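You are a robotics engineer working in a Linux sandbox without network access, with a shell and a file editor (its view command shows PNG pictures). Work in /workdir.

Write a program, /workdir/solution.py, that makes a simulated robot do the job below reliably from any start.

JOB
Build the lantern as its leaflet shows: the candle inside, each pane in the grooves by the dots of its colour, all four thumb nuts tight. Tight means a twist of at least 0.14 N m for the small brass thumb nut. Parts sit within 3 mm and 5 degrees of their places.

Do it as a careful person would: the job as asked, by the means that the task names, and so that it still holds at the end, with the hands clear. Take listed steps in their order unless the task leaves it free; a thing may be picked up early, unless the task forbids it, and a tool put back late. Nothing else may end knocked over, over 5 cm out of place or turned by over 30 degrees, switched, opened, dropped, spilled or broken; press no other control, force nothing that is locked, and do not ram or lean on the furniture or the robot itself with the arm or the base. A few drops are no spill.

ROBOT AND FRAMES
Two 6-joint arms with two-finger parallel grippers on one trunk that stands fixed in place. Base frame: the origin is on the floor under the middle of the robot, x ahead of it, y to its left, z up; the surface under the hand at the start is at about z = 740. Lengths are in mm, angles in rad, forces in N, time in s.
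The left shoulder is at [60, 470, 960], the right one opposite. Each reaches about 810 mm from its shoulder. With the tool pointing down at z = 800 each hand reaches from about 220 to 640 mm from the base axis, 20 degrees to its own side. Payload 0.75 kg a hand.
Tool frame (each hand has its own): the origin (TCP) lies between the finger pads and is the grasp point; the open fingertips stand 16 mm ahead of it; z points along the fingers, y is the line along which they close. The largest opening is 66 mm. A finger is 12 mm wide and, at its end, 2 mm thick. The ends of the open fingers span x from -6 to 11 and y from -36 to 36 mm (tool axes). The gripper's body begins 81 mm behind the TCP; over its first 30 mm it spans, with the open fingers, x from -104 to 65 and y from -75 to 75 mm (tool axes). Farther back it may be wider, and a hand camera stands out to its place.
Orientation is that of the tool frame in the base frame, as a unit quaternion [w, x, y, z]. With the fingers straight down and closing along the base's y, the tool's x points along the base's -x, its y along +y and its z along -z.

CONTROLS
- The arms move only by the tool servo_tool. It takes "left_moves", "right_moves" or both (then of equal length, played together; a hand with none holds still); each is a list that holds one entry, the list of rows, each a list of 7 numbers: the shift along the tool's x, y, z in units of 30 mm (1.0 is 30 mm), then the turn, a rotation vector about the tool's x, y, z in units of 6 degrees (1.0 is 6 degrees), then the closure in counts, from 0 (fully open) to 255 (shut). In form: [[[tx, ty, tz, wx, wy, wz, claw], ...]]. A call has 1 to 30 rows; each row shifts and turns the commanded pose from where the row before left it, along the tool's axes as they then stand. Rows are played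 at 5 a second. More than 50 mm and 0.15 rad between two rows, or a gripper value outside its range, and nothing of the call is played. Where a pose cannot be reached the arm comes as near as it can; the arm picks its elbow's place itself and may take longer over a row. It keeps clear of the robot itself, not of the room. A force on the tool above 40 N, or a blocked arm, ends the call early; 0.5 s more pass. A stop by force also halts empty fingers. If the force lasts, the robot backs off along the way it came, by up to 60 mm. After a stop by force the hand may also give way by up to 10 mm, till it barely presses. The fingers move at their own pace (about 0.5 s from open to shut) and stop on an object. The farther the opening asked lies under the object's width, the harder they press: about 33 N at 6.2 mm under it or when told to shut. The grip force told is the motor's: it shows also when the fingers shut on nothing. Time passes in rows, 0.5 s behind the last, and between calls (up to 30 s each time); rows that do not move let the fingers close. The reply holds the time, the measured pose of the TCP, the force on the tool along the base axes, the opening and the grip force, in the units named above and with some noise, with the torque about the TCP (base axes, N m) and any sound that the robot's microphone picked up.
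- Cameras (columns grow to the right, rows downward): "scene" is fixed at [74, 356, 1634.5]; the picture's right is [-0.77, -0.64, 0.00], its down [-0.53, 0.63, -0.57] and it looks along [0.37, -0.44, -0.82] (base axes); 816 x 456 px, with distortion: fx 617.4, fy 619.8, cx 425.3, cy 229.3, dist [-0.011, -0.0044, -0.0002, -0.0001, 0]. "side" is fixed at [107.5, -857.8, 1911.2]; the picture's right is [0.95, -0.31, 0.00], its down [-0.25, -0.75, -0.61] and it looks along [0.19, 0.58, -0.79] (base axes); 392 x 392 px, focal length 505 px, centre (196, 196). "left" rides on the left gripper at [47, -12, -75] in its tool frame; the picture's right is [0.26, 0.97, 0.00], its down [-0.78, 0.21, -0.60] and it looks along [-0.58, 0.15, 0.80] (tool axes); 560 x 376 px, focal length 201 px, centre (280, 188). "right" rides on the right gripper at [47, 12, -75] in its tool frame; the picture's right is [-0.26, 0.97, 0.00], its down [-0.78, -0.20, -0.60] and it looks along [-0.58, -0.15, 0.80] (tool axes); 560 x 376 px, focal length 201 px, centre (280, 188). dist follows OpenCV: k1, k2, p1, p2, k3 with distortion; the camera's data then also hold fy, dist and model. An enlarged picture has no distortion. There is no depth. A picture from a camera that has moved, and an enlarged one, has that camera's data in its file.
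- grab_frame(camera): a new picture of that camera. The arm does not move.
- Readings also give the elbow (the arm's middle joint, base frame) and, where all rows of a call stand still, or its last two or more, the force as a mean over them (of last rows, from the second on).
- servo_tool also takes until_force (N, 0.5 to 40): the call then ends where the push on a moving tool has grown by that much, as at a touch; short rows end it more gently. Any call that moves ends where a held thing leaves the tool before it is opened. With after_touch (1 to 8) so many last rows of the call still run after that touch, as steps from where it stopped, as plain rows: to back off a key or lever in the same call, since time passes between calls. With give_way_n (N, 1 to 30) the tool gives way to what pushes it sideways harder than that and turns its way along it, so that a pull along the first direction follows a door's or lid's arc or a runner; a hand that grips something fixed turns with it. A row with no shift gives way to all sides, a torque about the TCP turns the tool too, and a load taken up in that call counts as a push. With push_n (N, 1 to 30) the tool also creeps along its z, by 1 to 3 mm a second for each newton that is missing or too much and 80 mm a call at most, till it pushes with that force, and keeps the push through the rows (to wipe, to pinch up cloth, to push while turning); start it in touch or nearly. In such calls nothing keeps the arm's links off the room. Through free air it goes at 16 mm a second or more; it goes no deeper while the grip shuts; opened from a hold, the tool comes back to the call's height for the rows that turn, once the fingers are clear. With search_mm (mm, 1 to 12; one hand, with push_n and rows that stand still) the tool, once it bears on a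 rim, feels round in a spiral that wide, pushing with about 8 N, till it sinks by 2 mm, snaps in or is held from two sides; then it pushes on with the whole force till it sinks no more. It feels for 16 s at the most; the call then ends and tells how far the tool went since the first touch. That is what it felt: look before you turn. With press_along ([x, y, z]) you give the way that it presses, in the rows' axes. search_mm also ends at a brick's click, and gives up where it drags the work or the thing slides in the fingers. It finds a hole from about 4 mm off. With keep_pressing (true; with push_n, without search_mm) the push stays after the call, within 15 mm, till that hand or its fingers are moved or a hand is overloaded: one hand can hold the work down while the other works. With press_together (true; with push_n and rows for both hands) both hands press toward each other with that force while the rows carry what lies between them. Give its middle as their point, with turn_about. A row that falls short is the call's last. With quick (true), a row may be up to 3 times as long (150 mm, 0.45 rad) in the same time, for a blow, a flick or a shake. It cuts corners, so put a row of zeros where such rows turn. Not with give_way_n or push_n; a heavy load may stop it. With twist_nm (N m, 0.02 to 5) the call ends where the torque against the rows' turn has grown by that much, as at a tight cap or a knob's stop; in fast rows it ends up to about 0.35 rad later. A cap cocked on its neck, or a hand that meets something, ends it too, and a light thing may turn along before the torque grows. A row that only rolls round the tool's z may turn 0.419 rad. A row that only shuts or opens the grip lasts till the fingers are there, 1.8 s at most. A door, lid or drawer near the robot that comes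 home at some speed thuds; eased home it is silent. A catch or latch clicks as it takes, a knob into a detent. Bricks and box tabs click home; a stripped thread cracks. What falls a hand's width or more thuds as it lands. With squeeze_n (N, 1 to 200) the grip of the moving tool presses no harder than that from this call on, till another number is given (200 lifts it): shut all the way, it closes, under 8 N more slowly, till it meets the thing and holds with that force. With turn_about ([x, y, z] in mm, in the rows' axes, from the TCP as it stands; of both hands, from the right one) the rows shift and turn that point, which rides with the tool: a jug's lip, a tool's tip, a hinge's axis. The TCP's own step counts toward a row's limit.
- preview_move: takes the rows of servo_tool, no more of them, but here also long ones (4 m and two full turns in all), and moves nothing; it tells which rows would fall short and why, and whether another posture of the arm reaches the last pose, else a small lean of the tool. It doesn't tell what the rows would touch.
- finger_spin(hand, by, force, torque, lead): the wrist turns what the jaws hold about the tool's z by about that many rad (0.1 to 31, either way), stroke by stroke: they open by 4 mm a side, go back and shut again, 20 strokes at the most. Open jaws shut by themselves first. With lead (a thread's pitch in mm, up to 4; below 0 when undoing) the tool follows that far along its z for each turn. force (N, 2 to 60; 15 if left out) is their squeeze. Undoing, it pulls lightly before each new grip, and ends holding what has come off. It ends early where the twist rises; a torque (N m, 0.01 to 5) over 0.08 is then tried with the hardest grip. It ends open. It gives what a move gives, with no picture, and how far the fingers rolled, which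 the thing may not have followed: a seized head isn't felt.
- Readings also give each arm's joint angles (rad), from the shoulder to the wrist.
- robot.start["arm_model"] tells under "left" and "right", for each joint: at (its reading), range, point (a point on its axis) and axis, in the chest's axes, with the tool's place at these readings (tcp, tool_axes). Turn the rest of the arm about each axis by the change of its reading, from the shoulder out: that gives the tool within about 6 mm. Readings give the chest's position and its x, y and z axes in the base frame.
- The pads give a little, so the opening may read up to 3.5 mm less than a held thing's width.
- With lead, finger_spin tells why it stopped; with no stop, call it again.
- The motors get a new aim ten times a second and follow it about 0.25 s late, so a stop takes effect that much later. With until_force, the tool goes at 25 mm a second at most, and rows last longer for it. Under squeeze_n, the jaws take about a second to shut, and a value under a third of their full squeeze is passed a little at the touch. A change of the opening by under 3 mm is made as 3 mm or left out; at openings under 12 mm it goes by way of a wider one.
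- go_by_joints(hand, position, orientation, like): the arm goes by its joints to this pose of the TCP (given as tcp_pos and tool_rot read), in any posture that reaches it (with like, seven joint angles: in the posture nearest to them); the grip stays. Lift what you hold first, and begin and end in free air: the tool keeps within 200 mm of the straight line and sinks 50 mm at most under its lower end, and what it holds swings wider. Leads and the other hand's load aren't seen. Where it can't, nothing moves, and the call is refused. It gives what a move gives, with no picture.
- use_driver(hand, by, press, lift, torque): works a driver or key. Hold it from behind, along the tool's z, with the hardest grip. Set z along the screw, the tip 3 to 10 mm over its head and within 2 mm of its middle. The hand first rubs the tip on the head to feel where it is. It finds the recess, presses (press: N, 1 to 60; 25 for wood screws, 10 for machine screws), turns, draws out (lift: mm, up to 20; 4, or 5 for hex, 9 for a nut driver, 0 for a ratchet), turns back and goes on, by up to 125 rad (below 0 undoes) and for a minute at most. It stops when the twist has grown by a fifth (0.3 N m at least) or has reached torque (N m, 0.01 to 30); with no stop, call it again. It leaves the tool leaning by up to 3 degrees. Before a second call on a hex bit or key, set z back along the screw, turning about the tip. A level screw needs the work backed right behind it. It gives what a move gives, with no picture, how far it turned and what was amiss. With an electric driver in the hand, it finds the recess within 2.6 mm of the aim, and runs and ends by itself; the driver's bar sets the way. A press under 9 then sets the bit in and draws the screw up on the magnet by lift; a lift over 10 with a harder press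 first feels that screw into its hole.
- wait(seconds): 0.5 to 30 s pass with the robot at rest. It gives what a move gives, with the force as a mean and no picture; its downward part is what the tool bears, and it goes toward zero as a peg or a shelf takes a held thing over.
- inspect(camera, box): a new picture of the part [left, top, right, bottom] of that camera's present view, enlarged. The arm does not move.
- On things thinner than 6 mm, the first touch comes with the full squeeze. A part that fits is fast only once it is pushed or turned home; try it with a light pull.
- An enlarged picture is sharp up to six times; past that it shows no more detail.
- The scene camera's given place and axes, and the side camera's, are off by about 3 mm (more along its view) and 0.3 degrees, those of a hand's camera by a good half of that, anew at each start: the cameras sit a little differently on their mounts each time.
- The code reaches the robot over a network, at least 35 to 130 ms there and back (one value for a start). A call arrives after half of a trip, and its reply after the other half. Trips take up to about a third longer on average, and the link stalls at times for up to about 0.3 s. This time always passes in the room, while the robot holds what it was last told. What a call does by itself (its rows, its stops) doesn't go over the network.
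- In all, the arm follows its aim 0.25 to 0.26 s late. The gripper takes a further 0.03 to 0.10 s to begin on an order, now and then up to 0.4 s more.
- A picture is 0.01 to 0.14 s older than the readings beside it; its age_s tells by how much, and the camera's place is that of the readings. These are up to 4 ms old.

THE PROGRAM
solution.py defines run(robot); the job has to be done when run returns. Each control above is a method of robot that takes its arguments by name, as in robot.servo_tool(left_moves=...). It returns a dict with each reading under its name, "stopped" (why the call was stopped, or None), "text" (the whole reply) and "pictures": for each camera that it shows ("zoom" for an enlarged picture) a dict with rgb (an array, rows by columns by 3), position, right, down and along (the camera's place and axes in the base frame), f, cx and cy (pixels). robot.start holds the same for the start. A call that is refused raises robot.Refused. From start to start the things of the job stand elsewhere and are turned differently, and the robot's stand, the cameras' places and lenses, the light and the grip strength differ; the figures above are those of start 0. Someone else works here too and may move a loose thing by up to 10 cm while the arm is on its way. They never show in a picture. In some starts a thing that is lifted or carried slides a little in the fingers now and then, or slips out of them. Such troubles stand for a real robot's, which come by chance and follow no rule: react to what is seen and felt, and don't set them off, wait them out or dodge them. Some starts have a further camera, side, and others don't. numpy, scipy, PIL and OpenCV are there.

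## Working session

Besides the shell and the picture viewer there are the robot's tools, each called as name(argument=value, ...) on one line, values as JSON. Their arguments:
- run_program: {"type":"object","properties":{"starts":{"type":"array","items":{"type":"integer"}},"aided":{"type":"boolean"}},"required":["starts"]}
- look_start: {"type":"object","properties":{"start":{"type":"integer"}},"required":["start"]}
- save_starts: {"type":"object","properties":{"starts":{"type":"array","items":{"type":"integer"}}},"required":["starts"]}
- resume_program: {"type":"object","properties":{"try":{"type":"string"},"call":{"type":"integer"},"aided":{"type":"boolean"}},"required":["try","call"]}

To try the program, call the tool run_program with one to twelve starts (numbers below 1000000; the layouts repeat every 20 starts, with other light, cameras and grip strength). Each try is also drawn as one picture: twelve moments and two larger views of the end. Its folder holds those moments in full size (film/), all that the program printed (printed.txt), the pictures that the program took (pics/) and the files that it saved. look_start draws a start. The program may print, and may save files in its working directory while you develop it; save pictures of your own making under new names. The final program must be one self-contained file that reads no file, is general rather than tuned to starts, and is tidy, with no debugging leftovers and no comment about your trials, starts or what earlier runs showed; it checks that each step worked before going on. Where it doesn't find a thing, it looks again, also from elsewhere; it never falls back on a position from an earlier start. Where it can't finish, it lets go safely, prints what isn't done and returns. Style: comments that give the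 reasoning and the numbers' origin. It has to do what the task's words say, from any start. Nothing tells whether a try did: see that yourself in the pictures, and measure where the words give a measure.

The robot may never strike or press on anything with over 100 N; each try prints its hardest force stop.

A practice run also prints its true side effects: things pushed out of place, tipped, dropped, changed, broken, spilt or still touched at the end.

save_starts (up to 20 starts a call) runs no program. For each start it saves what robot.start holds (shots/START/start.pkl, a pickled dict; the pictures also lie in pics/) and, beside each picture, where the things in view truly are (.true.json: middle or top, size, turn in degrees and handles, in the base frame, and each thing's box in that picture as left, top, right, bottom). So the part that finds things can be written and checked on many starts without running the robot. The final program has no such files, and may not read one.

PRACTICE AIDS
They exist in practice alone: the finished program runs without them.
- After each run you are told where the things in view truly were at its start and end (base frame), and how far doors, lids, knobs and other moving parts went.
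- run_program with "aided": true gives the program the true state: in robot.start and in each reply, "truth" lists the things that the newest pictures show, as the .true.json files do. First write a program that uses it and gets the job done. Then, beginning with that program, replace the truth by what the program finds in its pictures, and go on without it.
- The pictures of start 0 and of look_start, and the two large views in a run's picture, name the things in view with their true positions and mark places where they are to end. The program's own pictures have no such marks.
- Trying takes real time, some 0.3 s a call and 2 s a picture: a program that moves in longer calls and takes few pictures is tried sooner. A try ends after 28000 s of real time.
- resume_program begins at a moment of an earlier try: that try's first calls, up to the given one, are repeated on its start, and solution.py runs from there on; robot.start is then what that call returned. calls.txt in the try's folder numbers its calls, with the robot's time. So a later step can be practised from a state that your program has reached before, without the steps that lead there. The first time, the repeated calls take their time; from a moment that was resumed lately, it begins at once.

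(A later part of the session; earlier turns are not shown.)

```bash
cd /workdir && cat src/p6_plan.py src/p8_job.py
```

```text
# ----------------------------------------------------------------------------
# Planning: grips, free spots, and where the lantern is built
# ----------------------------------------------------------------------------

FINGER_ROOM = 7.0       # beside a part, for each open finger
TILTS = (0.2, -0.2, 0.4, -0.4, 0.6, -0.6)
# The nuts are turned, and all parts are set in, with the fingers straight down. With a post
# held over a rod the wrist is 210 mm above the shoulder, which leaves this much reach.
WORK_REACH = 556.0
PARTING = 85.0          # how far the left hand draws back after a hand-over, to be clear of the right one
BASE_RIM = four_ways(np.linspace((66, -66, -17), (66, 66, -17), 18))


def backed(tool, distance):
    return tool @ frame(-UP * distance)


def hover_distance(kind):
    """How far back from its grip the fingertips clear a part by 20 mm."""
    top = max(solid.points[:, 2].max() for solid in kind.solids)
    return top - kind.hold[0] - kind.hold[1] + 16 + 20


def holds(kind, tilts, at=None):
    """Ways to hold a part, as the tool's poses in its frame.

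    The tool tilts only about the line on which the fingers close, so the pads stay upright.
    at is another point to grip: how far off the middle, the way the fingers point, and how high.
    """
    lead, height = at or (0, kind.hold[0])
    tools = [backed(frame((lead * np.sign(tilt), 0, height), tool_axes(0, tilt)), kind.hold[1]) for tilt in tilts]
    # A tilted fingertip comes down on its corner.
    return [raised(tool, max(TABLE + 2.2 - kind.level - lowest(fingers_at(tool, 0)), 0)) for tool in tools]


def grips(arm, kind, pose, ways, obstacles, bend=1):
    """The tool's poses for clear grips on a standing part, held in one of the given ways; the easiest first."""
    hover, tight = hover_distance(kind), []
    headings = yaw_of(pose) + np.arange(0, 6.2, kind.period if kind.holder else np.pi / 8)
    for way in ways:
        found = []
        for heading in headings:
            tool = upright(*pose[:3, 3], heading) @ way
            q = arm.angles_for(tool, bend, 594)
            if q is not None and bend * q[4] > 0.4 and is_smooth([q, arm.angles_for(backed(tool, hover), bend, 602)]):
                found.append((0.3 * abs(q[5]) + abs(q[3]), tool))
        for _, tool in sorted(found, key=lambda option: option[0]):
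            gap = clearance([part for back in (0, hover / 2, hover)
                             for part in gripper_at(backed(tool, back), kind.width + 2 * FINGER_ROOM)], obstacles)
            if gap > 9:
                yield tool
            elif gap > 3.5:
                tight.append((gap, tool))
    for _, tool in sorted(tight, key=lambda option: -option[0]):
        yield tool


def can_grip(*arguments):
    return next(grips(*arguments), None) is not None


def towed(pose, rod, step):
    """The base after one of its rods is pulled a short way.

    It swings in behind the rod like a trailer; its friction acts about 75 mm from its middle.
    """
    lever = pose[:3, :3] @ rod
    yaw = yaw_of(pose) + (lever[0] * step[1] - lever[1] * step[0]) / (lever @ lever + 75 ** 2)
    return upright(*(pose[:3, 3] + lever + step - about_z(yaw) @ rod), yaw)


class Planner(Bench):
    table = None

    def find_table(self):
        """The leaflet stands square on the table, so the rectangle round the things is table, but for its ends."""
        square = self.all_of(LEAFLET)[0].pose
        points = np.vstack([apply(inverse(square) @ pose, solid.points)
                            for solid, pose in self.obstacles(self.all_of(LEAFLET))])
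        return [(Solid(corners(points.min(axis=0) + (0, 20, -99), points.max(axis=0) - (0, 20, 0))), square)]

    def farthest_rod(self, pose):
        return norm((apply(pose, RODS) - self.right.shoulder)[:, :2]).max()

    def small_things(self):
        return [thing for thing in self.things if thing.kind in (NUT, CANDLE) and not thing.fitted]

    def tows_from(self, start, stuck, steps=None):
        """Pulls that end on a good stand, or after so many steps of 10 mm: [(cost, rod, the base's poses)].

        On a good stand the right hand reaches all rods, and there is room for
        the gripper's rail at the small parts that are stuck in narrow places.
        Short pulls are best, and such as keep on the table, clear of the roof and the holders.
        """
        def good(pose):
            return (self.farthest_rod(pose) < WORK_REACH - 8
                    and all(norm(apply(pose, BASE_RIM) - thing.place).min() > 90 for thing in stuck))

        movable = [thing for thing in self.small_things() if thing not in stuck]
        fixed, plans = self.obstacles([self.base, *movable]) + [(TRUNK[0], np.eye(4))], []
        ways = bearing(self.right.shoulder - start[:3, 3]) + np.radians(np.arange(-80, 61, 10))
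        for rod, way, curve in itertools.product(RODS, ways, [0] if steps else [0, -0.05, 0.05]):
            if unit(start[:3, :3] @ rod) @ about_z(way)[:, 0] < 0.3:
                continue
            poses = [start]
            while len(poses) <= (steps or 27) and (len(poses) < 3 or not good(poses[-1])):
                poses.append(towed(poses[-1], rod, 10 * about_z(way + curve * len(poses))[:, 0]))
            if steps or good(poses[-1]):
                rim = np.vstack([apply(pose, BASE_RIM) for pose in poses[2:]])
                gap, overhang = distances(rim, fixed).min(), distances(rim, self.table).max()
                in_way = sum(norm(rim - thing.place).min() < 32 for thing in movable)
                cost = 10 * len(poses) + 25 * in_way + 10 * max(22 - gap, 0) + 8 * max(overhang, 0)
                # With a corner 45 mm over the edge, the base's weight still bears the push on that rod.
                plans += [(cost + 200 * abs(curve), rod, poses)] * int(gap > 3 and overhang < 45)
        return sorted(plans, key=lambda plan: plan[0])

    def tow_grip(self, rod, poses):
        """The right tool's poses for a pull, or None. The rod is held low, so that the base doesn't tip."""
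        height, ahead = BASE.hold
        points = [apply(pose, rod + UP * height) for pose in poses]
        obstacles, options = self.obstacles([self.base]), []
        for tilt, swerve in itertools.product((0.45, 0.55, 0.7), np.arange(-6, 7) * 0.2):
            axes = tool_axes(bearing(points[0] - points[-1]) + swerve, tilt)
            tools = [backed(frame(point, axes), ahead) for point in points]
            # The arm gives about 6 mm under the pull, so it is sent that much farther.
            tools.append(frame(6 * unit(points[-1] - points[-2])) @ tools[-1])
            stops = [(backed(tools[0], 45), poses[0]), *zip(tools[::3], poses[::3]),
                     (tools[-1], poses[-1]), (backed(tools[-1], 45), poses[-1])]
            if is_smooth([self.right.angles_for(tool, 1) for tool, _ in stops]):
                gap = min(clearance([(solid, tool) for solid in PALM], obstacles + solids_at(BASE, pose))
                          for tool, pose in stops)
                options += [(min(gap, 18) - 5 * abs(swerve), tools)] * int(gap > 5)
        return max(options, key=lambda option: option[0], default=(0, None))[1]

    def plan_tow(self, stuck):
        """One pull, or two where no single one is roomy: [(rod, the base's poses)]; empty if there is no way."""
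        def best(plans, count):
            return list(itertools.islice((plan for plan in plans[:40] if self.tow_grip(*plan[1:])), count))

        plans = [(cost, [pull]) for cost, *pull in best(self.tows_from(self.base.pose, stuck), 1)]
        if not plans or plans[0][0] > 450:
            for _, rod, poses in best(self.tows_from(self.base.pose, stuck, steps=5), 10):
                plans += [(cost + 120, [(rod, poses), pull])
                          for cost, *pull in best(self.tows_from(poses[-1], stuck), 1)]
        return min(plans, key=lambda plan: plan[0], default=(0, []))[1]

    def carries(self, thing):
        """The arms and holds with which a small part can be taken as things stand now."""
        return [(arm, way) for way in holds(thing.kind, (0, *TILTS)) for arm in (self.right, self.left)
                if can_grip(arm, thing.kind, thing.pose, [way], self.obstacles([thing]))]

    @property
    def takers(self):
        """Arms and their tilts from the handiest on: only with the first can a part be set into the lantern."""
        return (self.right, [0]), (self.right, TILTS), (self.left, (0, *TILTS))

    def can_take(self, taker, kind, pose, obstacles):
        arm, tilts = taker
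        return can_grip(arm, kind, pose, holds(kind, tilts), obstacles)

    def obstacles_by_then(self, thing, stand, spare):
        """What will stand round a small part when its turn comes, with the base on the given stand; None means now.

        The lantern walks a little under the work, so its size may be taken with some mm to spare.
        """
        if stand is None:
            return self.obstacles([thing])
        if thing.kind is CANDLE:
            return self.obstacles([thing, self.base]) + solids_at(BASE, stand)
        gone = [other for other in self.things if other is thing or other.kind not in (NUT, LEAFLET)]
        return self.obstacles(gone) + [(block(66 + spare, 66 + spare, -22, 142), stand)]

    def handiness(self, thing, stand=None, spare=0):
        """How many of the takers will fail at a small part."""
        obstacles = self.obstacles_by_then(thing, stand, spare)
        works = (self.can_take(taker, thing.kind, thing.pose, obstacles) for taker in self.takers)
        return next((k for k, does in enumerate(works) if does), 3)

    def free_spots(self, kind, obstacles):
        """Spots on the table with room for a part; roomy ones near the right arm and off the edge first."""
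        radius = norm(kind.shape[:, :2]).max()
        grid = np.array([(x, y, TABLE + 5) for x in range(220, 620, 16) for y in range(-620, 300, 16)])
        room = distances(grid, obstacles) - radius
        inside = -distances(grid * FLAT + UP * (TABLE - 50), self.table) - radius
        usable = (room > 14) & (inside > 4)
        cost = norm(grid - self.right.shoulder) - 6 * np.minimum(room, 40) - 8 * np.minimum(inside, 25)
        return [upright(x, y, TABLE if kind.holder else kind.level) for x, y, _ in grid[usable][np.argsort(cost[usable])]]

    def plan_ferry(self, thing, stand=None, keep_free=(), takers=None, spares=(0,)):
        """How to carry a small part to a free spot: (arm, hold, spot), or None.

        The spot is the handiest for the given takers that one carry gets it to, with the first spare that can be had.
        """
        kind, now, carries = thing.kind, self.obstacles([thing]), self.carries(thing)
        for spare in spares:
            later = self.obstacles_by_then(thing, stand, spare)
            spots = self.free_spots(kind, [*now, *keep_free, *later])
            for taker, spot in itertools.product(takers or self.takers, spots):
                if self.can_take(taker, kind, spot, later):
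                    for carrier, way in carries:
                        if can_grip(carrier, kind, spot, [way], now):
                            return carrier, way, spot
        return None

    def plan_hand_over(self, pane):
        """Where the left hand holds a pane out: (the left tool, the right tool's hover and grip in the pane's frame).

        It is over the table, as low and as upright as is clear, and well inside the reach of both.
        """
        # The camera's end of the right gripper is the shorter, so that one faces the left gripper.
        # Where that slants up, the right one comes in along the pane's edge, or leans away as well.
        facing, left = np.sign(inverse(pane.held)[0, 2]), gripper_at(inverse(pane.held), pane.kind.width)
        for lean, shift in ((0, 0), (0, 20), (0.1, 40), (0.22, 40)):
            grip = frame((10 * facing, 0, pane.kind.hold[0]), tool_axes((1 - facing) * np.pi / 2, -lean))
            hover = frame((shift * facing, 0, 0)) @ backed(grip, hover_distance(pane.kind))
            if min(clearance(gripper_at(tool, 17), left) for tool in (grip, hover, raised(hover, 40))) > 11:
                break
        options = []
        for x, y, z in itertools.product(range(280, 480, 30), range(-100, 130, 40), (890, 940, 1000)):
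            if distances(np.array([x, y, TABLE - 50]), self.table) > -45:
                continue
            outward = bearing((x, y) - self.right.shoulder[:2])
            for tilt, spin in itertools.product((0, 0.25, 0.5), np.arange(-2.6, 2.7, 0.37)):
                taker = frame((x, y, z), tool_axes(outward, tilt) @ about_z(spin))
                giver = taker @ inverse(grip) @ inverse(pane.held)
                q = self.left.angles_for(giver, -1, 575)
                if (q is not None and q[4] < -0.5 and is_smooth([q, self.left.angles_for(backed(giver, PARTING + 10), -1)])
                        and is_smooth([self.right.angles_for(tool, 1, 585) for tool in (taker, giver @ pane.held @ hover)])):
                    options.append((z + 100 * tilt + 30 * abs(q[3]), giver, taker))
        obstacles = self.obstacles()
        for _, giver, taker in sorted(options, key=lambda option: option[0]):
            parts = [part for tool in (giver, backed(giver, PARTING), taker) for part in gripper_at(tool, 17)]
            parts += solids_at(pane.kind, giver @ pane.held)
            if lowest(parts) > TABLE + 25 and clearance(parts, obstacles) > 22:
                return giver, hover, grip
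        raise Trouble("there is no room to hand a pane over")


# ----------------------------------------------------------------------------
# The job
# ----------------------------------------------------------------------------

LEAFLET_ORDER = [CANDLE, POST, PANES["green"], PANES["blue"], PANES["yellow"], PANES["red"], ROOF, NUT]
SPARES = (35, 20, 10, 0)    # room to leave round the lantern, which walks by up to 20 mm under the work


def square_places(point):
    return [(upright(*point, k * np.pi / 2), 0) for k in range(4)]


class Job(Hands):
    first_stand = None      # where the base stood at the start
    within_reach = False

    # --- getting ready ---

    def find_base(self):
        """Look along the table with either hand till a closer look confirms the base's dots: (arm, pose)."""
        for x, out in ((330, 120), (260, 250), (380, 330)):
            for arm in (self.right, self.left):
                arm.swing_to(arm.angles_for(frame((x, arm.sign * out, 1030), tool_axes(0, 0.25)), 1))
                middle = np.array([x + 110, arm.sign * (out - 110), BASE_TOP])
                view = arm.look(middle + corners((-130, -260, 0), (130, 260, 0)), 1.0)
                guess = spot(BASE, view, middle, 240)[0][1]
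                pose = sight_base(arm.look(apply(guess, RODS * 1.4), 1.4), guess, 20)
                if pose is not None:
                    return arm, pose
                arm.swing_to(arm.angles_for(self.rest_pose(arm), 1))
        raise Trouble("the lantern's base wasn't found")

    def calibrate(self):
        """Find the base, and each arm's errors from views of it."""
        for arm in self.arms:
            arm.errors = np.zeros(18)
            arm.go_by_joints(arm.angles_for(self.rest_pose(arm), 1))
        first, pose = self.find_base()
        sightings = [(first, first.q, inverse(first.pose @ first.mount) @ pose)]
        base, misfit = upright(*pose[:2, 3], BASE_TOP, yaw_of(pose)), 0
        for arm in (first, self.other(first)):
            seen, poses = 0, calibration_poses(arm, base, 7)
            for q in poses:
                arm.swing_to(q)
                view = arm.look(apply(base, RODS * 1.4), 1.15 if seen > 1 else 1.6)
                pose = sight_base(view, base) if seen > 1 else None
                pose = sight_base(view, base, 50) if pose is None else pose
                if pose is not None:
                    seen += 1
                    sightings.append((arm, view.q, inverse(view.camera) @ pose))
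                    base, misfit = calibrate(self.arms, sightings, base)
                elif len(poses) < 11:
                    poses.append(q)
            arm.swing_to(arm.angles_for(self.rest_pose(arm), 1))
            if seen < 5 or misfit > 3:
                raise Trouble(f"the {arm.side} hand's views of the base are too few or don't agree")
        self.things, self.first_stand = [Thing(BASE, base)], base
        return misfit

    def clear_way(self, things, stand, swept):
        """Carry off those of the small parts that the base would run into, or shut in on its new stand."""
        def carries_on(due):
            for thing in due:
                yield thing, self.plan_ferry(thing, stand, swept, spares=SPARES)
            # Else by way of a spot where the left hand, or the right one from straight above, gets at it.
            for taker, thing in itertools.product(self.takers[::-2], due):
                if not self.can_take(taker, thing.kind, thing.pose, self.obstacles([thing])):
                    yield thing, self.plan_ferry(thing, takers=[taker])

        for _ in range(12):
            due = [thing for thing in things if clearance(solids_at(thing.kind, thing.pose), swept) < 12
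                   or self.handiness(thing, stand) == 3]
            if not due:
                break
            # Those with the fewest ways to be carried get the first choice of a spot.
            due.sort(key=lambda thing: len(self.carries(thing)))
            self.ferry(*next((option for option in carries_on(due) if option[1]), (due[0], None)))
        else:
            raise Trouble("the base's way can't be cleared")
        for thing in things:
            if self.handiness(thing, stand, 18) == 3 and (plan := self.plan_ferry(thing, stand, swept, spares=SPARES[:2])):
                self.ferry(thing, plan)

    def draw_base_near(self):
        """Slide the base to where the right hand reaches all of it, after clearing its way."""
        for _ in range(6):
            stuck = [thing for thing in self.small_things() if not self.carries(thing)]
            stand, pulls = self.base.pose, []
            if self.farthest_rod(stand) > WORK_REACH or any(self.handiness(t, stand) == 3 for t in stuck):
                pulls = self.plan_tow(stuck)
            if pulls:
                stand = pulls[-1][1][-1]
            elif self.farthest_rod(stand) > WORK_REACH:
                break
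            swept = [(BASE.solids[0], pose) for _, poses in pulls for pose in poses[:1:-3]]
            self.clear_way([thing for thing in self.small_things() if thing not in stuck], stand, swept)
            if not pulls:
                self.within_reach = True
                return
            self.tow(*pulls[0])
        raise Trouble("the base couldn't be drawn within reach")

    # --- the leaflet's steps; each goes on from a part that is in the hand already ---

    def take_small(self, kind):
        """Get a nut or the candle into the right hand, fingers straight down."""
        if not self.right.thing:
            # Those that the lantern may yet shut in go first, then the handiest.
            thing = min((t for t in self.small_things() if t.kind is kind), key=lambda t: (
                self.handiness(t) == 3, self.handiness(t, self.base.pose, 25) < 3, self.handiness(t)))
            while failing := self.handiness(thing):
                self.ferry(thing, self.plan_ferry(thing, takers=self.takers[:failing]))
            self.take(self.right, thing, holds(kind, [0]))
        return self.right.thing

    def free_rod(self, kind):
        """The farthest rod that has no part of this kind yet."""
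        free = [rod for rod in RODS if all(norm((thing.place - apply(self.base.pose, rod))[:2]) > 20
                                           for thing in self.all_of(kind) if thing.fitted)]
        return max(free, key=lambda rod: norm(apply(self.base.pose, rod) - self.right.shoulder))

    def set_candle(self, kind):
        self.take_small(kind)
        # The gripper passes between the rods only square to them.
        self.set_in(self.right, square_places(-UP * POCKET), POCKET, self.look_at_base,
                    across=0.9, lean_deg=1.5, yaw_deg=3)

    def set_post(self, kind):
        arm = self.right
        if not arm.thing:
            post = min((p for p in self.all_of(kind) if not p.fitted), key=lambda p: norm(p.place - arm.shoulder))
            self.take(arm, post, holds(kind, (0, 0.12, 0.25)))
        self.set_in(arm, square_places(self.free_rod(kind) - UP * POCKET), ROD_TOP - 1 - BASE_TOP + POCKET,
                    self.look_at_base, across=0.9, lean_deg=0.8, yaw_deg=1.5)

    def set_pane(self, kind):
        arm, pane = self.right, self.all_of(kind)[0]
        if pane.held is None:
            # By the edge nearest the robot, with the fingers almost level and the wrist bent up.
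            by_side = holds(kind, (1.2, 1.36, 1.05, 0.92, 0.84), (-33, 74))
            if can_grip(self.left, kind, pane.pose, by_side, self.obstacles([pane]), -1):
                self.take(self.left, pane, by_side, -1)
            else:
                self.take(arm, pane, holds(kind, (0, 0.3, 0.5, 0.65), (20, kind.hold[0])))
        if not arm.thing:
            self.hand_over(pane)
        # With the camera outside the lantern, the held pane hides few of the base's dots.
        side = upright(0, 0, 0, SIDE_COLOURS.index(kind.name.split()[0]) * np.pi / 2)
        outside = np.sign((inverse(pane.held) @ arm.mount)[1, 3])
        places = [(side @ upright(47, 0, 0, -outside * yaw), cost) for yaw, cost in ((np.pi / 2, 0), (-np.pi / 2, 3))]
        self.set_in(arm, places, POST_TOP - BASE_TOP, self.look_at_base, across=0.7, lean_deg=0.8, yaw_deg=0.8)

    def set_roof(self, kind):
        arm = self.right
        if not arm.thing:
            self.visit_base(arm)
            self.take(arm, self.roof, holds(kind, [0]))
        # The held roof hides the lantern, so the calibrated arm goes by the last view of it.
        self.set_in(arm, square_places(UP * (ROOF_TOP - BASE_TOP)), ROD_TOP - 1 - POST_TOP,
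                    lambda arm: self.base.pose, across=0.7, lean_deg=0.7, yaw_deg=0.6)

    def start_nut(self):
        arm, rod = self.right, self.free_rod(NUT)
        nut = self.take_small(NUT)
        # The camera is over the roof then, beside the knob.
        places = [(upright(*rod[:2], ROOF_TOP - BASE_TOP, bearing(rod) + yaw), 0) for yaw in (1.2, -1.2)]
        place, _ = self.enter(arm, places, ROD_TOP - ROOF_TOP, self.look_at_roof, NUT_START,
                              across=0.6, lean_deg=1.0, yaw_deg=9)
        arm.relax()
        nut.pose, nut.held, nut.fitted, arm.thing = raised(self.base.pose @ place, NUT_START), None, True, None
        return nut

    def return_to_nut(self, nut):
        arm = self.right
        arm.set_fingers(NUT.width + 12)
        self.travel(arm, frame((*nut.place[:2], ROOF_TOP + 55), tool_axes(bearing(nut.place - arm.shoulder))))
        if not self.look_at_nut(arm, nut):
            self.lose(nut, nut.place)
            raise Trouble("a nut has left its rod")

    def set_nut(self, kind):
        arm = self.right
        if not arm.thing:
            self.visit_base(arm)
        nut = next((nut for nut in self.all_of(kind) if nut.fitted and not nut.done), None)
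        if nut:
            self.return_to_nut(nut)
        else:
            nut = self.start_nut()
        self.run_down(arm, nut)
        torque, tightness = self.tighten(arm, nut)
        print(f"A nut was twisted with {torque:.2f} N m, and has settled to an estimated {tightness:.2f} N m.")
        if tightness < TIGHT:
            raise Trouble("a nut isn't tight")
        nut.done = True
        self.let_go(arm, kind)

    # --- the whole ---

    def unfinished(self):
        return [kind for kind in LEAFLET_ORDER if sum(thing.done for thing in self.all_of(kind)) < kind.count]

    def advance(self):
        """Do the next thing that is to be done."""
        if not self.things:
            self.calibrate()
        elif self.missing():
            self.survey(self.first_stand[:3, 3])
            self.table = self.table or self.find_table()
        elif not self.within_reach:
            self.draw_base_near()
        else:
            kind = self.unfinished()[0]
            {CANDLE: self.set_candle, POST: self.set_post, ROOF: self.set_roof, NUT: self.set_nut}.get(
                kind, self.set_pane)(kind)

    def free_hands(self):
        """Find out what the hands still hold, and lift them clear of the work."""
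        reply = self.robot.wait(seconds=0.5)
        for arm in self.arms:
            arm.read(reply)
            thing = arm.thing
            if thing and arm.width < 0.3 * thing.kind.width:
                arm.thing = None
                if self.other(arm).thing is not thing:
                    self.lose(thing, arm.pose[:3, 3])
            if not arm.thing and not arm.opening:
                arm.set_fingers(arm.width + 2 * FINGER_ROOM)
        if clearance(*(self.hand_at(arm, arm.pose) for arm in self.arms)) < 15:
            self.rise(self.right, 60)           # in a hand-over the right hand is on top
        for arm in (self.right, self.left):
            if lowest(self.hand_at(arm, arm.pose)) < ROD_TOP + 20 or not arm.aim_known:
                self.rise(arm, 40)

    def recover(self, setbacks):
        """Get back to a known state. A part is gripped anew if it is small, or has failed twice; a pane can't be."""
        self.free_hands()
        if not self.things or not self.table:
            return
        for arm in self.arms:
            kind = arm.thing and arm.thing.kind
            if kind in (NUT, CANDLE) or kind in (POST, ROOF) and setbacks % 2 == 0:
                self.set_aside(arm)
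        if not self.missing() and not (self.right.thing and self.right.thing.kind is ROOF):
            try:
                self.visit_base(self.right)
            except Trouble:
                self.search_base(self.right)
        # A base that has been moved may be out of reach again, and a part that has may be in the way.
        self.within_reach &= any(post.fitted for post in self.all_of(POST)) or bool(self.right.thing)

    def build(self):
        """Advance till all is done, or seven tries in a row have brought no further part into the lantern."""
        setbacks, shaken, done = 0, False, 0
        while self.unfinished() and setbacks < 7:
            try:
                if shaken:
                    self.recover(setbacks)
                shaken = False
                self.advance()
            except Exception as trouble:    # a refused call or a fit that breaks down is met like any other trouble
                print("Trouble:", trouble)
                setbacks, shaken = setbacks + 1, True
            if sum(thing.done for thing in self.things) > done:
                setbacks, done = 0, done + 1

    def withdraw(self):
        """End with both hands empty and clear."""
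        self.free_hands()
        for arm in self.arms:
            if arm.thing and not self.set_aside(arm):
                raise Trouble(f"there is no free spot for the {arm.thing.kind.name}")
        for arm in self.arms:
            self.park(arm)


def run(robot):
    job = Job(robot)
    job.build()
    try:
        job.withdraw()
    except (Trouble, robot.Refused) as trouble:
        print("Trouble:", trouble)
    left_over = ", ".join(kind.name for kind in job.unfinished())
    print(f"Not done: {left_over}." if left_over else "The lantern is built.")
```

```bash
cd /workdir && cat src/p5_bench.py src/dev.py src/e6.py build.sh
```

```text
# ----------------------------------------------------------------------------
# The bench: where things are, and how the hands get round them
# ----------------------------------------------------------------------------

UNDER_ROOF = block(66, 66, TABLE - ROOF_TOP, 0)     # no room for a hand, which has to rise from wherever it is


class Thing:
    """A part with its pose as last seen; while a hand has it, held is its pose in the tool's frame."""

    def __init__(self, kind, pose):
        self.kind, self.pose = kind, pose
        self.held = None
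        self.fitted = False         # it is in the lantern
        self.done = False           # and needs no more work

    @property
    def place(self):
        return self.pose[:3, 3]


def distances(points, obstacles):
    """From each point to the nearest obstacle."""
    return np.min([solid.distance(apply(inverse(pose), points)) for solid, pose in obstacles], axis=0)


def clearance(parts, obstacles):
    """The narrowest gap between two lists of (solid, pose), counted up to 40 mm."""
    middles = np.array([apply(pose, solid.middle) for solid, pose in parts]).reshape(-1, 3)
    radii, gap = np.array([solid.radius for solid, _ in parts]), 40.0
    for obstacle in obstacles:
        for k in np.flatnonzero(distances(middles, [obstacle]) - radii < gap):
            gap = min(gap, gap_between(*parts[k], *obstacle))
    return gap


def gripper_at(tool, opening):
    return [(solid, tool) for solid in PALM] + fingers_at(tool, opening)


def solids_at(kind, pose):
    return [(solid, pose) for solid in kind.solids]


def lowest(parts):
    return min(apply(pose, solid.points)[:, 2].min() for solid, pose in parts)


class Bench:
    def __init__(self, robot):
        self.robot = robot
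        self.left, self.right = self.arms = Arm(robot, "left"), Arm(robot, "right")
        self.things = []
        self.holders = []
        self.lost = []              # where parts were when they went missing

    def other(self, arm):
        return self.left if arm is self.right else self.right

    def all_of(self, kind):
        return [thing for thing in self.things if thing.kind is kind]

    @property
    def base(self):
        return self.all_of(BASE)[0]

    @property
    def roof(self):
        return self.all_of(ROOF)[0]

    def obstacles(self, but=()):
        solids = list(self.holders)
        for thing in self.things:
            if thing not in but and thing.held is None:
                solids += solids_at(thing.kind, thing.pose)
                solids += [(UNDER_ROOF, thing.pose)] * (thing.kind is ROOF and thing.fitted)
        return solids

    def hand_at(self, arm, tool):
        """The gripper and its load."""
        load = solids_at(arm.thing.kind, tool @ arm.thing.held) if arm.thing else []
        return gripper_at(tool, arm.width) + load

    # --- getting about ---

    def rest_pose(self, arm, bend=1):
        """Out of the way in front of the shoulder; with the wrist bent up, the fingers point ahead."""
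        if bend > 0:
            return frame((290, arm.sign * 420, 1020), tool_axes(-arm.sign * 0.3))
        return frame((470, arm.sign * 290, 1030), tool_axes(-arm.sign * 0.4, 1.36))

    def park(self, arm):
        """Take a hand out of the way; the other one goes first if it stands between."""
        bend = np.sign(arm.q[4])
        if norm((arm.pose - self.rest_pose(arm, bend))[:3, 3]) < 30:
            return
        if self.route(arm, self.rest_pose(arm, bend), bend) is None:
            other = self.other(arm)
            self.travel(other, self.rest_pose(other, np.sign(other.q[4])), np.sign(other.q[4]))
        self.travel(arm, self.rest_pose(arm, bend), bend)

    def use(self, arm):
        """Make room for a hand."""
        self.park(self.other(arm))

    def route(self, arm, goal, bend):
        """Up, across and down, as low as is clear by 15 mm, else where it is clearest; None if there is no way.

        Nothing on the table overhangs, so only the other hand can be in the way of the upright legs.
        """
        other = self.other(arm)
        other_hand, ways = self.hand_at(other, other.pose), []
        obstacles = self.obstacles() + other_hand
        for top in np.arange(min(arm.pose[2, 3], goal[2, 3]), 1160, 20):
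            up, down = (arm.column(pose, UP * max(top - pose[2, 3], 0), bend) for pose in (arm.pose, goal))
            if not (up and down):
                continue
            gap = min(clearance(self.hand_at(arm, arm.pose_at(q)), other_hand) for q in up + down)
            for q in up[-1:] + arm.swing(up[-1], down[-1], 100):
                if gap > 7:
                    hand = self.hand_at(arm, arm.pose_at(q))
                    gap = min(gap, lowest(hand) - TABLE - 5, clearance(hand, obstacles))
            if gap > 7:
                ways.append((gap, up[1:] + arm.swing(up[-1], down[-1]) + down[-2::-1] + down[:1]))
            if gap > 15:
                break
        return max(ways, key=lambda way: way[0], default=(0, None))[1]

    def travel(self, arm, goal, bend=1):
        if np.sign(arm.q[4]) != bend:
            self.park(arm)
            arm.go_by_joints(arm.angles_for(self.rest_pose(arm, bend), bend))
        path = self.route(arm, goal, bend)
        if path is None and (detour := self.route(arm, self.rest_pose(arm, bend), bend)):
            arm.follow(detour)
            path = self.route(arm, goal, bend)
        if path is None:
            raise Trouble(f"the {arm.side} hand has no free way to {goal[:3, 3].round()}")
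        arm.follow(path)

    def lookout(self, arm, target, height=1110, heading=0.0, back=40):
        """Take the camera to the given height, as nearly over the target as the arm gets; tells whether it could.

        The fingers leave a band from -7 to 31 degrees off the tool's axis free; the target goes in its middle.
        """
        self.use(arm)
        ahead = about_z(heading)[:, 0]
        eye = np.array([*(target - back * ahead)[:2], height])
        for _ in range(20):
            axes = tool_axes(heading, np.arctan2((target - eye) @ ahead, height - target[2]) - 0.21)
            pose = frame(eye - axes @ arm.mount[:3, 3], axes)
            if (arm.angles_for(pose, 1, 590) is not None
                    and clearance(self.hand_at(arm, pose), self.obstacles()) > 25):
                self.travel(arm, pose)
                return True
            eye -= 20 * unit((eye - arm.shoulder) * FLAT)
        return False

    # --- finding things ---

    def measure(self, arm, kind, guess, half=14):
        """Enlarge the picture round a standing part: its pose, or None if it isn't there.

        The colour cues find it roughly, unless the camera looks from as low as the part itself,
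        or the part has been stood on the table without its holder.
        """
        view = arm.look(np.vstack([apply(guess, kind.shape) + half * shift for shift in circle(1, 0, 4)]), 1.05)
        rough, set_aside = guess, kind.holder and guess[2, 3] < TABLE + 3
        if view.camera[2, 3] > apply(guess, kind.shape)[:, 2].max() + 30 and not set_aside:
            yaws = yaw_of(guess) + np.arange(-2, 3) * 0.05 if kind.period > 2 else None
            score, rough = spot(kind, view, guess[:3, 3], half, yaws)[0]
            if score < kind.score:
                return None
        if kind.dots is not None:
            pose, count = fit_dots(view, rough, kind.dots)
            return upright(*pose[:2, 3], guess[2, 3], yaw_of(pose)) if count >= 15 else None
        others = [(solid, pose) for solid, pose in self.obstacles()
                  if solid not in kind.solids or norm(pose[:2, 3] - rough[:2, 3]) > 25]
        if kind.holder and not set_aside:
            others.append((kind.holder, rough))
        # A post's cues tell little of its turn, and its place only within about 10 mm.
        turns, spread = ((0, 0.52, -0.52), (6, 6, 0.3, 0, 0, 0.18)) if kind is POST else \
            ((0,), (3, 3, 0.3, 0, 0, 0.05 * bool(kind.period)))
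        pose, share = max((fit_outline(view, rough @ upright(0, 0, 0, yaw), kind, spread, others=others)
                           for yaw in turns), key=lambda fit: fit[1])
        return upright(*pose[:2, 3], guess[2, 3], yaw_of(pose)) if share > kind.share else None

    def lose(self, thing, place):
        self.things.remove(thing)
        self.lost.append(place * FLAT + UP * (TABLE + 20))

    def look_again(self, arm, thing):
        """Measure a standing part anew; tells how far it was from where it was thought to be."""
        before = thing.pose
        pose = self.measure(arm, thing.kind, before)
        if pose is None:
            self.lose(thing, thing.place)
            raise Trouble(f"the {thing.kind.name} isn't at {thing.place[:2].round()} any more")
        turned = wrapped(yaw_of(pose) - yaw_of(before), thing.kind.period or 1e-9)
        thing.pose = upright(*pose[:3, 3], yaw_of(before) + turned)
        return norm(thing.place - before[:3, 3])

    def confirm(self, arm, thing):
        """Look at a new find from closer by. Patterns on the floor shift with the viewpoint and drop out."""
        for heading in (0.0, -arm.sign * 0.7):
            self.lookout(arm, thing.place + UP * 30, 1035, heading, back=50)
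            pose = self.measure(arm, thing.kind, thing.pose)
            if pose is not None and norm(pose[:3, 3] - thing.place) < 9:
                thing.pose = pose
                self.holders += [(thing.kind.holder, pose)] * bool(thing.kind.holder)
                return
        self.things.remove(thing)

    def search(self, arm, target, kinds, half=150):
        """From where the hand is, add the parts of these kinds that are missing and stand round the target."""
        view = arm.look(target + corners((-half, -half * 1.3, 0), (half, half * 1.3, 0)), 0.8)
        known = len(self.things)
        for kind in kinds:
            if len(self.all_of(kind)) == kind.count:
                continue
            middle = np.r_[target[:2], kind.level]
            if kind is LEAFLET:
                score, pose = spot(kind, view, middle, half, np.arange(-0.5, 0.5, 0.03))[0]
                self.things += [Thing(kind, pose)] * (score > kind.score)
                continue
            for score, guess in spot(kind, view, middle, half, count=kind.count + 1):
                if (score > kind.score and len(self.all_of(kind)) < kind.count and self.is_new(kind, guess)
                        and view.sees(apply(guess, [kind.shape.mean(axis=0)]), self.obstacles())[0]):
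                    pose = self.measure(arm, kind, guess)
                    if pose is not None and self.is_new(kind, pose):
                        self.things.append(Thing(kind, pose))
        for thing in sorted(self.things[known:], key=lambda thing: thing.place[1]):
            if thing.kind is not LEAFLET:
                self.confirm(arm, thing)

    def is_new(self, kind, pose):
        return all(norm((thing.place - pose[:3, 3])[:2]) > max(kind.width, 15) for thing in self.all_of(kind))

    def missing(self):
        return [kind for kind in KINDS if len(self.all_of(kind)) < kind.count]

    def survey(self, middle):
        """Look over the table till every part is known: first round where one went missing,
        then in rows to either side of the middle, and all that a second time from other sides."""
        for heading, shift, back in ((0, 0, 60), (0.5, 110, 140)):
            looks = [(arm, place, back) for place in self.lost
                     for arm in sorted(self.arms, key=lambda arm: norm(place - arm.shoulder))]
            for arm, sideways in ((self.right, (-140, -360)), (self.left, (80, 300))):
                # The hand stays this side of the middle, as the leaflet stands behind it.
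                looks += [(arm, middle * FLAT + (x, y + arm.sign * shift, TABLE + 30), max(back, x + 20))
                          for k, y in enumerate(sideways) for x in (-110, 20, 150)[::1 - 2 * k]]
            for arm, target, distance in looks:
                if self.missing() and self.lookout(arm, target, heading=-arm.sign * heading, back=distance):
                    self.search(arm, target, KINDS)
        if self.missing() == [LEAFLET]:     # it is only an obstacle: take all behind the parts for it
            edge = max(apply(pose, solid.points)[:, 0].max() for solid, pose in self.obstacles())
            self.things.append(Thing(LEAFLET, upright(edge + 10, middle[1], TABLE)))
        if self.missing():
            raise Trouble("not found: " + ", ".join(kind.name for kind in self.missing()))
        self.lost = []

# ---- dev only ----
import pickle, time, traceback
np.set_printoptions(precision=2, suppress=True, linewidth=220)
LOG=[]; TAG=['']; NOTE=open('note.txt','w'); ROB=[None]; CALLS=[0]
def note(*a): print(f'[{CALLS[0]}|{len(LOG)-1}]',*a,file=NOTE,flush=True)
_look=Arm.look
def look_logged(self,*a,**k):
    v=_look(self,*a,**k); d=dict(v.__dict__); d['rgb']=cv2.imencode('.png',d['rgb'])[1]
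    LOG.append(dict(tag=TAG[0],view=d,mount=self.mount,clock=self.reply['clock'],call=CALLS[0])); return v
Arm.look=look_logged
_spot,_fo,_fd=spot,fit_outline,fit_dots
def spot(kind,view,middle,half,*a,**k):
    r=_spot(kind,view,middle,half,*a,**k)
    if r[0][0]>.1: LOG[-1].setdefault('spots',[]).append((kind.name,half,r))
    return r
def fit_outline(view,pose,kind,spread,pivot=None,others=()):
    r=_fo(view,pose,kind,spread,pivot,others); LOG[-1].setdefault('fits',[]).append((kind.name,pose,spread,pivot,r)); return r
def fit_dots(view,pose,dots,*a,**k):
    r=_fd(view,pose,dots,*a,**k); LOG[-1].setdefault('dots',[]).append((len(dots),pose,r)); return r
class Counting:
    def __init__(s,r): s.r=r; s.start=r.start; s.Refused=r.Refused; s.truth={}
    def __getattr__(s,n):
        f=getattr(s.r,n)
        def g(**k):
            CALLS[0]+=1; r=f(**k)
            if r.get('truth'): s.truth=r['truth']
            odd=[l for l in r['text'].split('\n') if not l.startswith(('left_','right_','chest','clock','right joints allow','left joints allow','stops so far'))]
            if odd and n not in('inspect','grab_frame'): note('!!',n,odd)
            return r
        return g
def dump(b,**k):
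    pickle.dump(dict(log=LOG,errors={a.side:a.errors for a in b.arms},things=[(t.kind.name,t.pose) for t in b.things],**k),open('log.pkl','wb'))
def rel(P): return np.r_[P[:3,3],np.degrees(turn_vector(P))].round(1)
KN={k.name:k for k in KINDS+[BASE]}
def checkpoint(b,name):
    st=dict(call=CALLS[0],things=[(t.kind.name,t.pose,t.held,t.fitted,t.done) for t in b.things],job=dict(lost=b.lost,first_stand=b.first_stand,within_reach=b.within_reach),holders=[([k.name for k in KINDS if k.holder is h][0],p) for h,p in b.holders],
        table=b.table and (b.table[0][0].points,b.table[0][1]),arms=[dict({k:v for k,v in a.__dict__.items() if k not in('robot','reply','thing')},thing=a.thing and b.things.index(a.thing)) for a in b.arms],
        pics={s:dict(b.robot.start['pictures'][s],rgb=None) for s in('left','right')})
    pickle.dump(st,open(f'ck_{name}.pkl','wb')); note('== checkpoint',name,'clock',max(a.reply['clock'] for a in b.arms))
def restore(robot,st):
    b=Job.__new__(Job); r=b.robot=Counting(robot); CALLS[0]=st['call']; now=r.start
    r.start=dict(now,pictures={s:dict(p,rgb=np.zeros((376,560,3),np.uint8)) for s,p in st['pics'].items()})
    b.things=[]
    for n,p,h,f,d in st['things']: t=Thing(KN[n],p); t.held,t.fitted,t.done=h,f,d; b.things.append(t)
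    b.holders=[(KN[n].holder,p) for n,p in st['holders']]; b.__dict__.update(st['job'])
    b.table=st['table'] and [(Solid(corners(st['table'][0].min(0),st['table'][0].max(0))),st['table'][1])]
    b.arms=[]
    for d in st['arms']:
        a=Arm.__new__(Arm); a.__dict__.update(d); a.robot=r; a.thing=None if d['thing'] is None else b.things[d['thing']]; a.reply={'clock':0}; a.aim_known=d.get('aim_known',True); a.far_lag=d.get('far_lag',USUAL_LAG.copy()); b.arms.append(a)
    b.left,b.right=b.arms
    return b
def traced(cls,name,show):
    f=getattr(cls,name)
    def g(self,*a,**k):
        r=f(self,*a,**k); note(name,show(self,r,*a,**k)); return r
    setattr(cls,name,g)
def last_share():
    l=LOG[-1]; return [round(float(f[-1][1]),2) for f in l.get('fits',[])]+[int(d[-1][1]) for d in l.get('dots',[])][:4]
traced(Bench,'look_again',lambda s,r,arm,t:f'{t.kind.name} {t.place[:2].round(1)} moved {r:.1f} {last_share()}')
traced(Hands,'look_at_base',lambda s,r,arm:f'{rel(r)} {last_share()}')
def upr(h): return np.degrees(np.arctan2(h[:2,2],-h[2,2])).round(1)
traced(Hands,'look_at_load',lambda s,r,arm:f'{arm.thing.kind.name} at {apply(arm.thing.held,UP*arm.thing.kind.hold[0]).round(1)} foot {arm.thing.held[:3,3].round(1)} lean {upr(arm.thing.held)} w {arm.width} {last_share()}')
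_trim=Arm.trim
def trim_logged(s,goal,tip=(0,0,0),**k):
    c=CALLS[0]; f=lambda:(s.miss(goal,tip)*[1,1,1,57,57,57]).round(1); m=f(); r=_trim(s,goal,tip,**k); note('trim',m,'->',f(),CALLS[0]-c,r); return r
Arm.trim=trim_logged
traced(Hands,'height_over',lambda s,r,arm,seated:f'{r:.1f} off {rel(inverse(seated)@arm.pose@arm.thing.held)} F {arm.reply[arm.side+"_ft_force"]}')
traced(Hands,'look_at_roof',lambda s,r,arm:f'{rel(r)} {last_share()}')
traced(Hands,'twist',lambda s,r,arm:f'{r:.3f} w {arm.width} grip {arm.reply["right_grip_force"]}')
traced(Hands,'grip_nut_anew',lambda s,r,arm,nut:f'{nut.place.round(1)} in hand {apply(inverse(arm.pose),nut.place).round(1)} w {arm.width} {last_share()}')
traced(Planner,'plan_ferry',lambda s,r,t,*a,**k:r and f'{t.kind.name} {t.place[:2].round()} {r[0].side} {np.degrees(lean_of(r[1]@frame(axes=POINTING_DOWN))):.0f} {r[2][:2,3]}')
traced(Planner,'plan_tow',lambda s,r,*a:[(rod,rel(p[-1])[[0,1,5]]) for rod,p in r])
traced(Planner,'plan_hand_over',lambda s,r,p:f'{rel(r[0]@p.held)} {rel(r[1])} {rel(r[2])}')
traced(Hands,'shows_in_place',lambda s,r,arm,t,*a:f'{t.kind.name} {r} {last_share()}')
traced(Hands,'tighten',lambda s,r,*a:f'{r[0]:.3f} {r[1]:.3f}')
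traced(Hands,'search_base',lambda s,r,arm:f'{rel(s.base.pose)} {last_share()}')
traced(Arm,'roll',lambda s,r,a,**k:f'{a:.2f} q {s.q[5]:.2f} T {s.wrist_torque():.3f} {bool(r)}')
traced(Job,'calibrate',lambda s,r:f'{r:.2f} {np.degrees(s.left.errors[:6]).round(1)} {np.degrees(s.right.errors[:6]).round(1)}')
traced(Bench,'survey',lambda s,r,*a:[(t.kind.name[:3],*t.place[:2].round().astype(int).tolist()) for t in s.things])
STEP=[0]; STOP=[99]
class Halt(BaseException): pass
def guarded(name):
    f=getattr(Job,name)
    def g(b,*a):
        STEP[0]+=1; TAG[0]=f'{STEP[0]}'+(name if name!='advance' else 'cal' if not b.things else 'survey' if b.missing() else 'tow' if not b.within_reach else b.unfinished()[0].name.split()[0])
        try: f(b,*a)
        except Exception as e:
            note('TROUBLE',TAG[0],repr(e)[:200],' '.join(x.name for x in traceback.extract_tb(e.__traceback__) if x.name!='g')); raise
        if name=='advance':
            checkpoint(b,TAG[0]); STOP[0]-=1
            if STOP[0]<=0: raise Halt
    setattr(Job,name,g)
for n in('advance','recover','withdraw'): guarded(n)
_Job=Job; _run=run
def ty(b):
    n=[t['yaw'] for t in b.robot.truth if 'nut' in t['name'] and t['centre'][2]>800 and norm(np.array(t['centre'][:2])-b.right.pose[:2,3])<40]
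    r=[t['yaw'] for t in b.robot.truth if 'roof' in t['name']]
    return round((n[0]-r[0]+180)%360-180,1) if n and r else None
traced(Hands,'grip_nut_anew',lambda s,r,arm,nut:f'YAW {ty(s)}')
_tighten=Hands.tighten
def tighten_logged(s,arm,nut):
    r=_tighten(s,arm,nut)
    if s.robot.truth: arm.look(); note('final YAW',ty(s))
    return r
Hands.tighten=tighten_logged
def run(robot):
    global Job
    if robot.start['clock']>1:
        b=restore(robot,pickle.loads(base64.b64decode(STATE))); STOP[0]=COUNT; STEP[0]=int(''.join(c for c in AFTER if c.isdigit()))
        for a in b.arms:
            if a.side+'_tcp_pos' in robot.start: a.read(robot.start)
    else: b=Job(Counting(robot))
    Job=lambda r:b
    try: _run(b.robot)
    except Halt: print('halted')
    finally: dump(b)
#!/bin/bash
# build.sh [dev files...]
cd /workdir; cat $(ls src/p*.py | LC_ALL=C sort -t_ -k1,1) "$@" > solution.py
python3 -m py_compile solution.py
```

```bash
cd /workdir && grep -n "TROUBLE" runs/027_start56/note.txt | cut -c1-220 | head -20; echo; awk '/checkpoint (9|10|11)/{f=1} f' runs/027_start56/note.txt | grep -v "^\[[0-9|]*\] trim\|height_over" | cut -c1-200 | head -60
```

```text
164:[350|121] TROUBLE 9green Trouble('the right hand has no free way to [431. -68. 946.]') advance set_pane hand_over travel
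168:[361|124] TROUBLE 11green Trouble("the right hand doesn't see the green pane held out to it") advance set_pane hand_over look_at_offer
169:[363|124] TROUBLE 12recover Trouble('the right hand has no free way to [ 290. -420. 1020.]') recover search_base lookout use park travel
170:[365|124] TROUBLE 13recover Trouble('the right hand has no free way to [ 290. -420. 1020.]') recover search_base lookout use park travel
171:[367|124] TROUBLE 14recover Trouble('the right hand has no free way to [ 290. -420. 1020.]') recover search_base lookout use park travel
172:[369|124] TROUBLE 15recover Trouble('the right hand has no free way to [ 290. -420. 1020.]') recover search_base lookout use park travel
173:[370|124] TROUBLE 16recover Trouble('the right hand has no free way to [ 290. -420. 1020.]') recover search_base lookout use park travel
174:[371|124] TROUBLE 17withdraw Trouble('the left hand has no free way to [ 470.  290. 1030.]') withdraw set_aside use park travel
```

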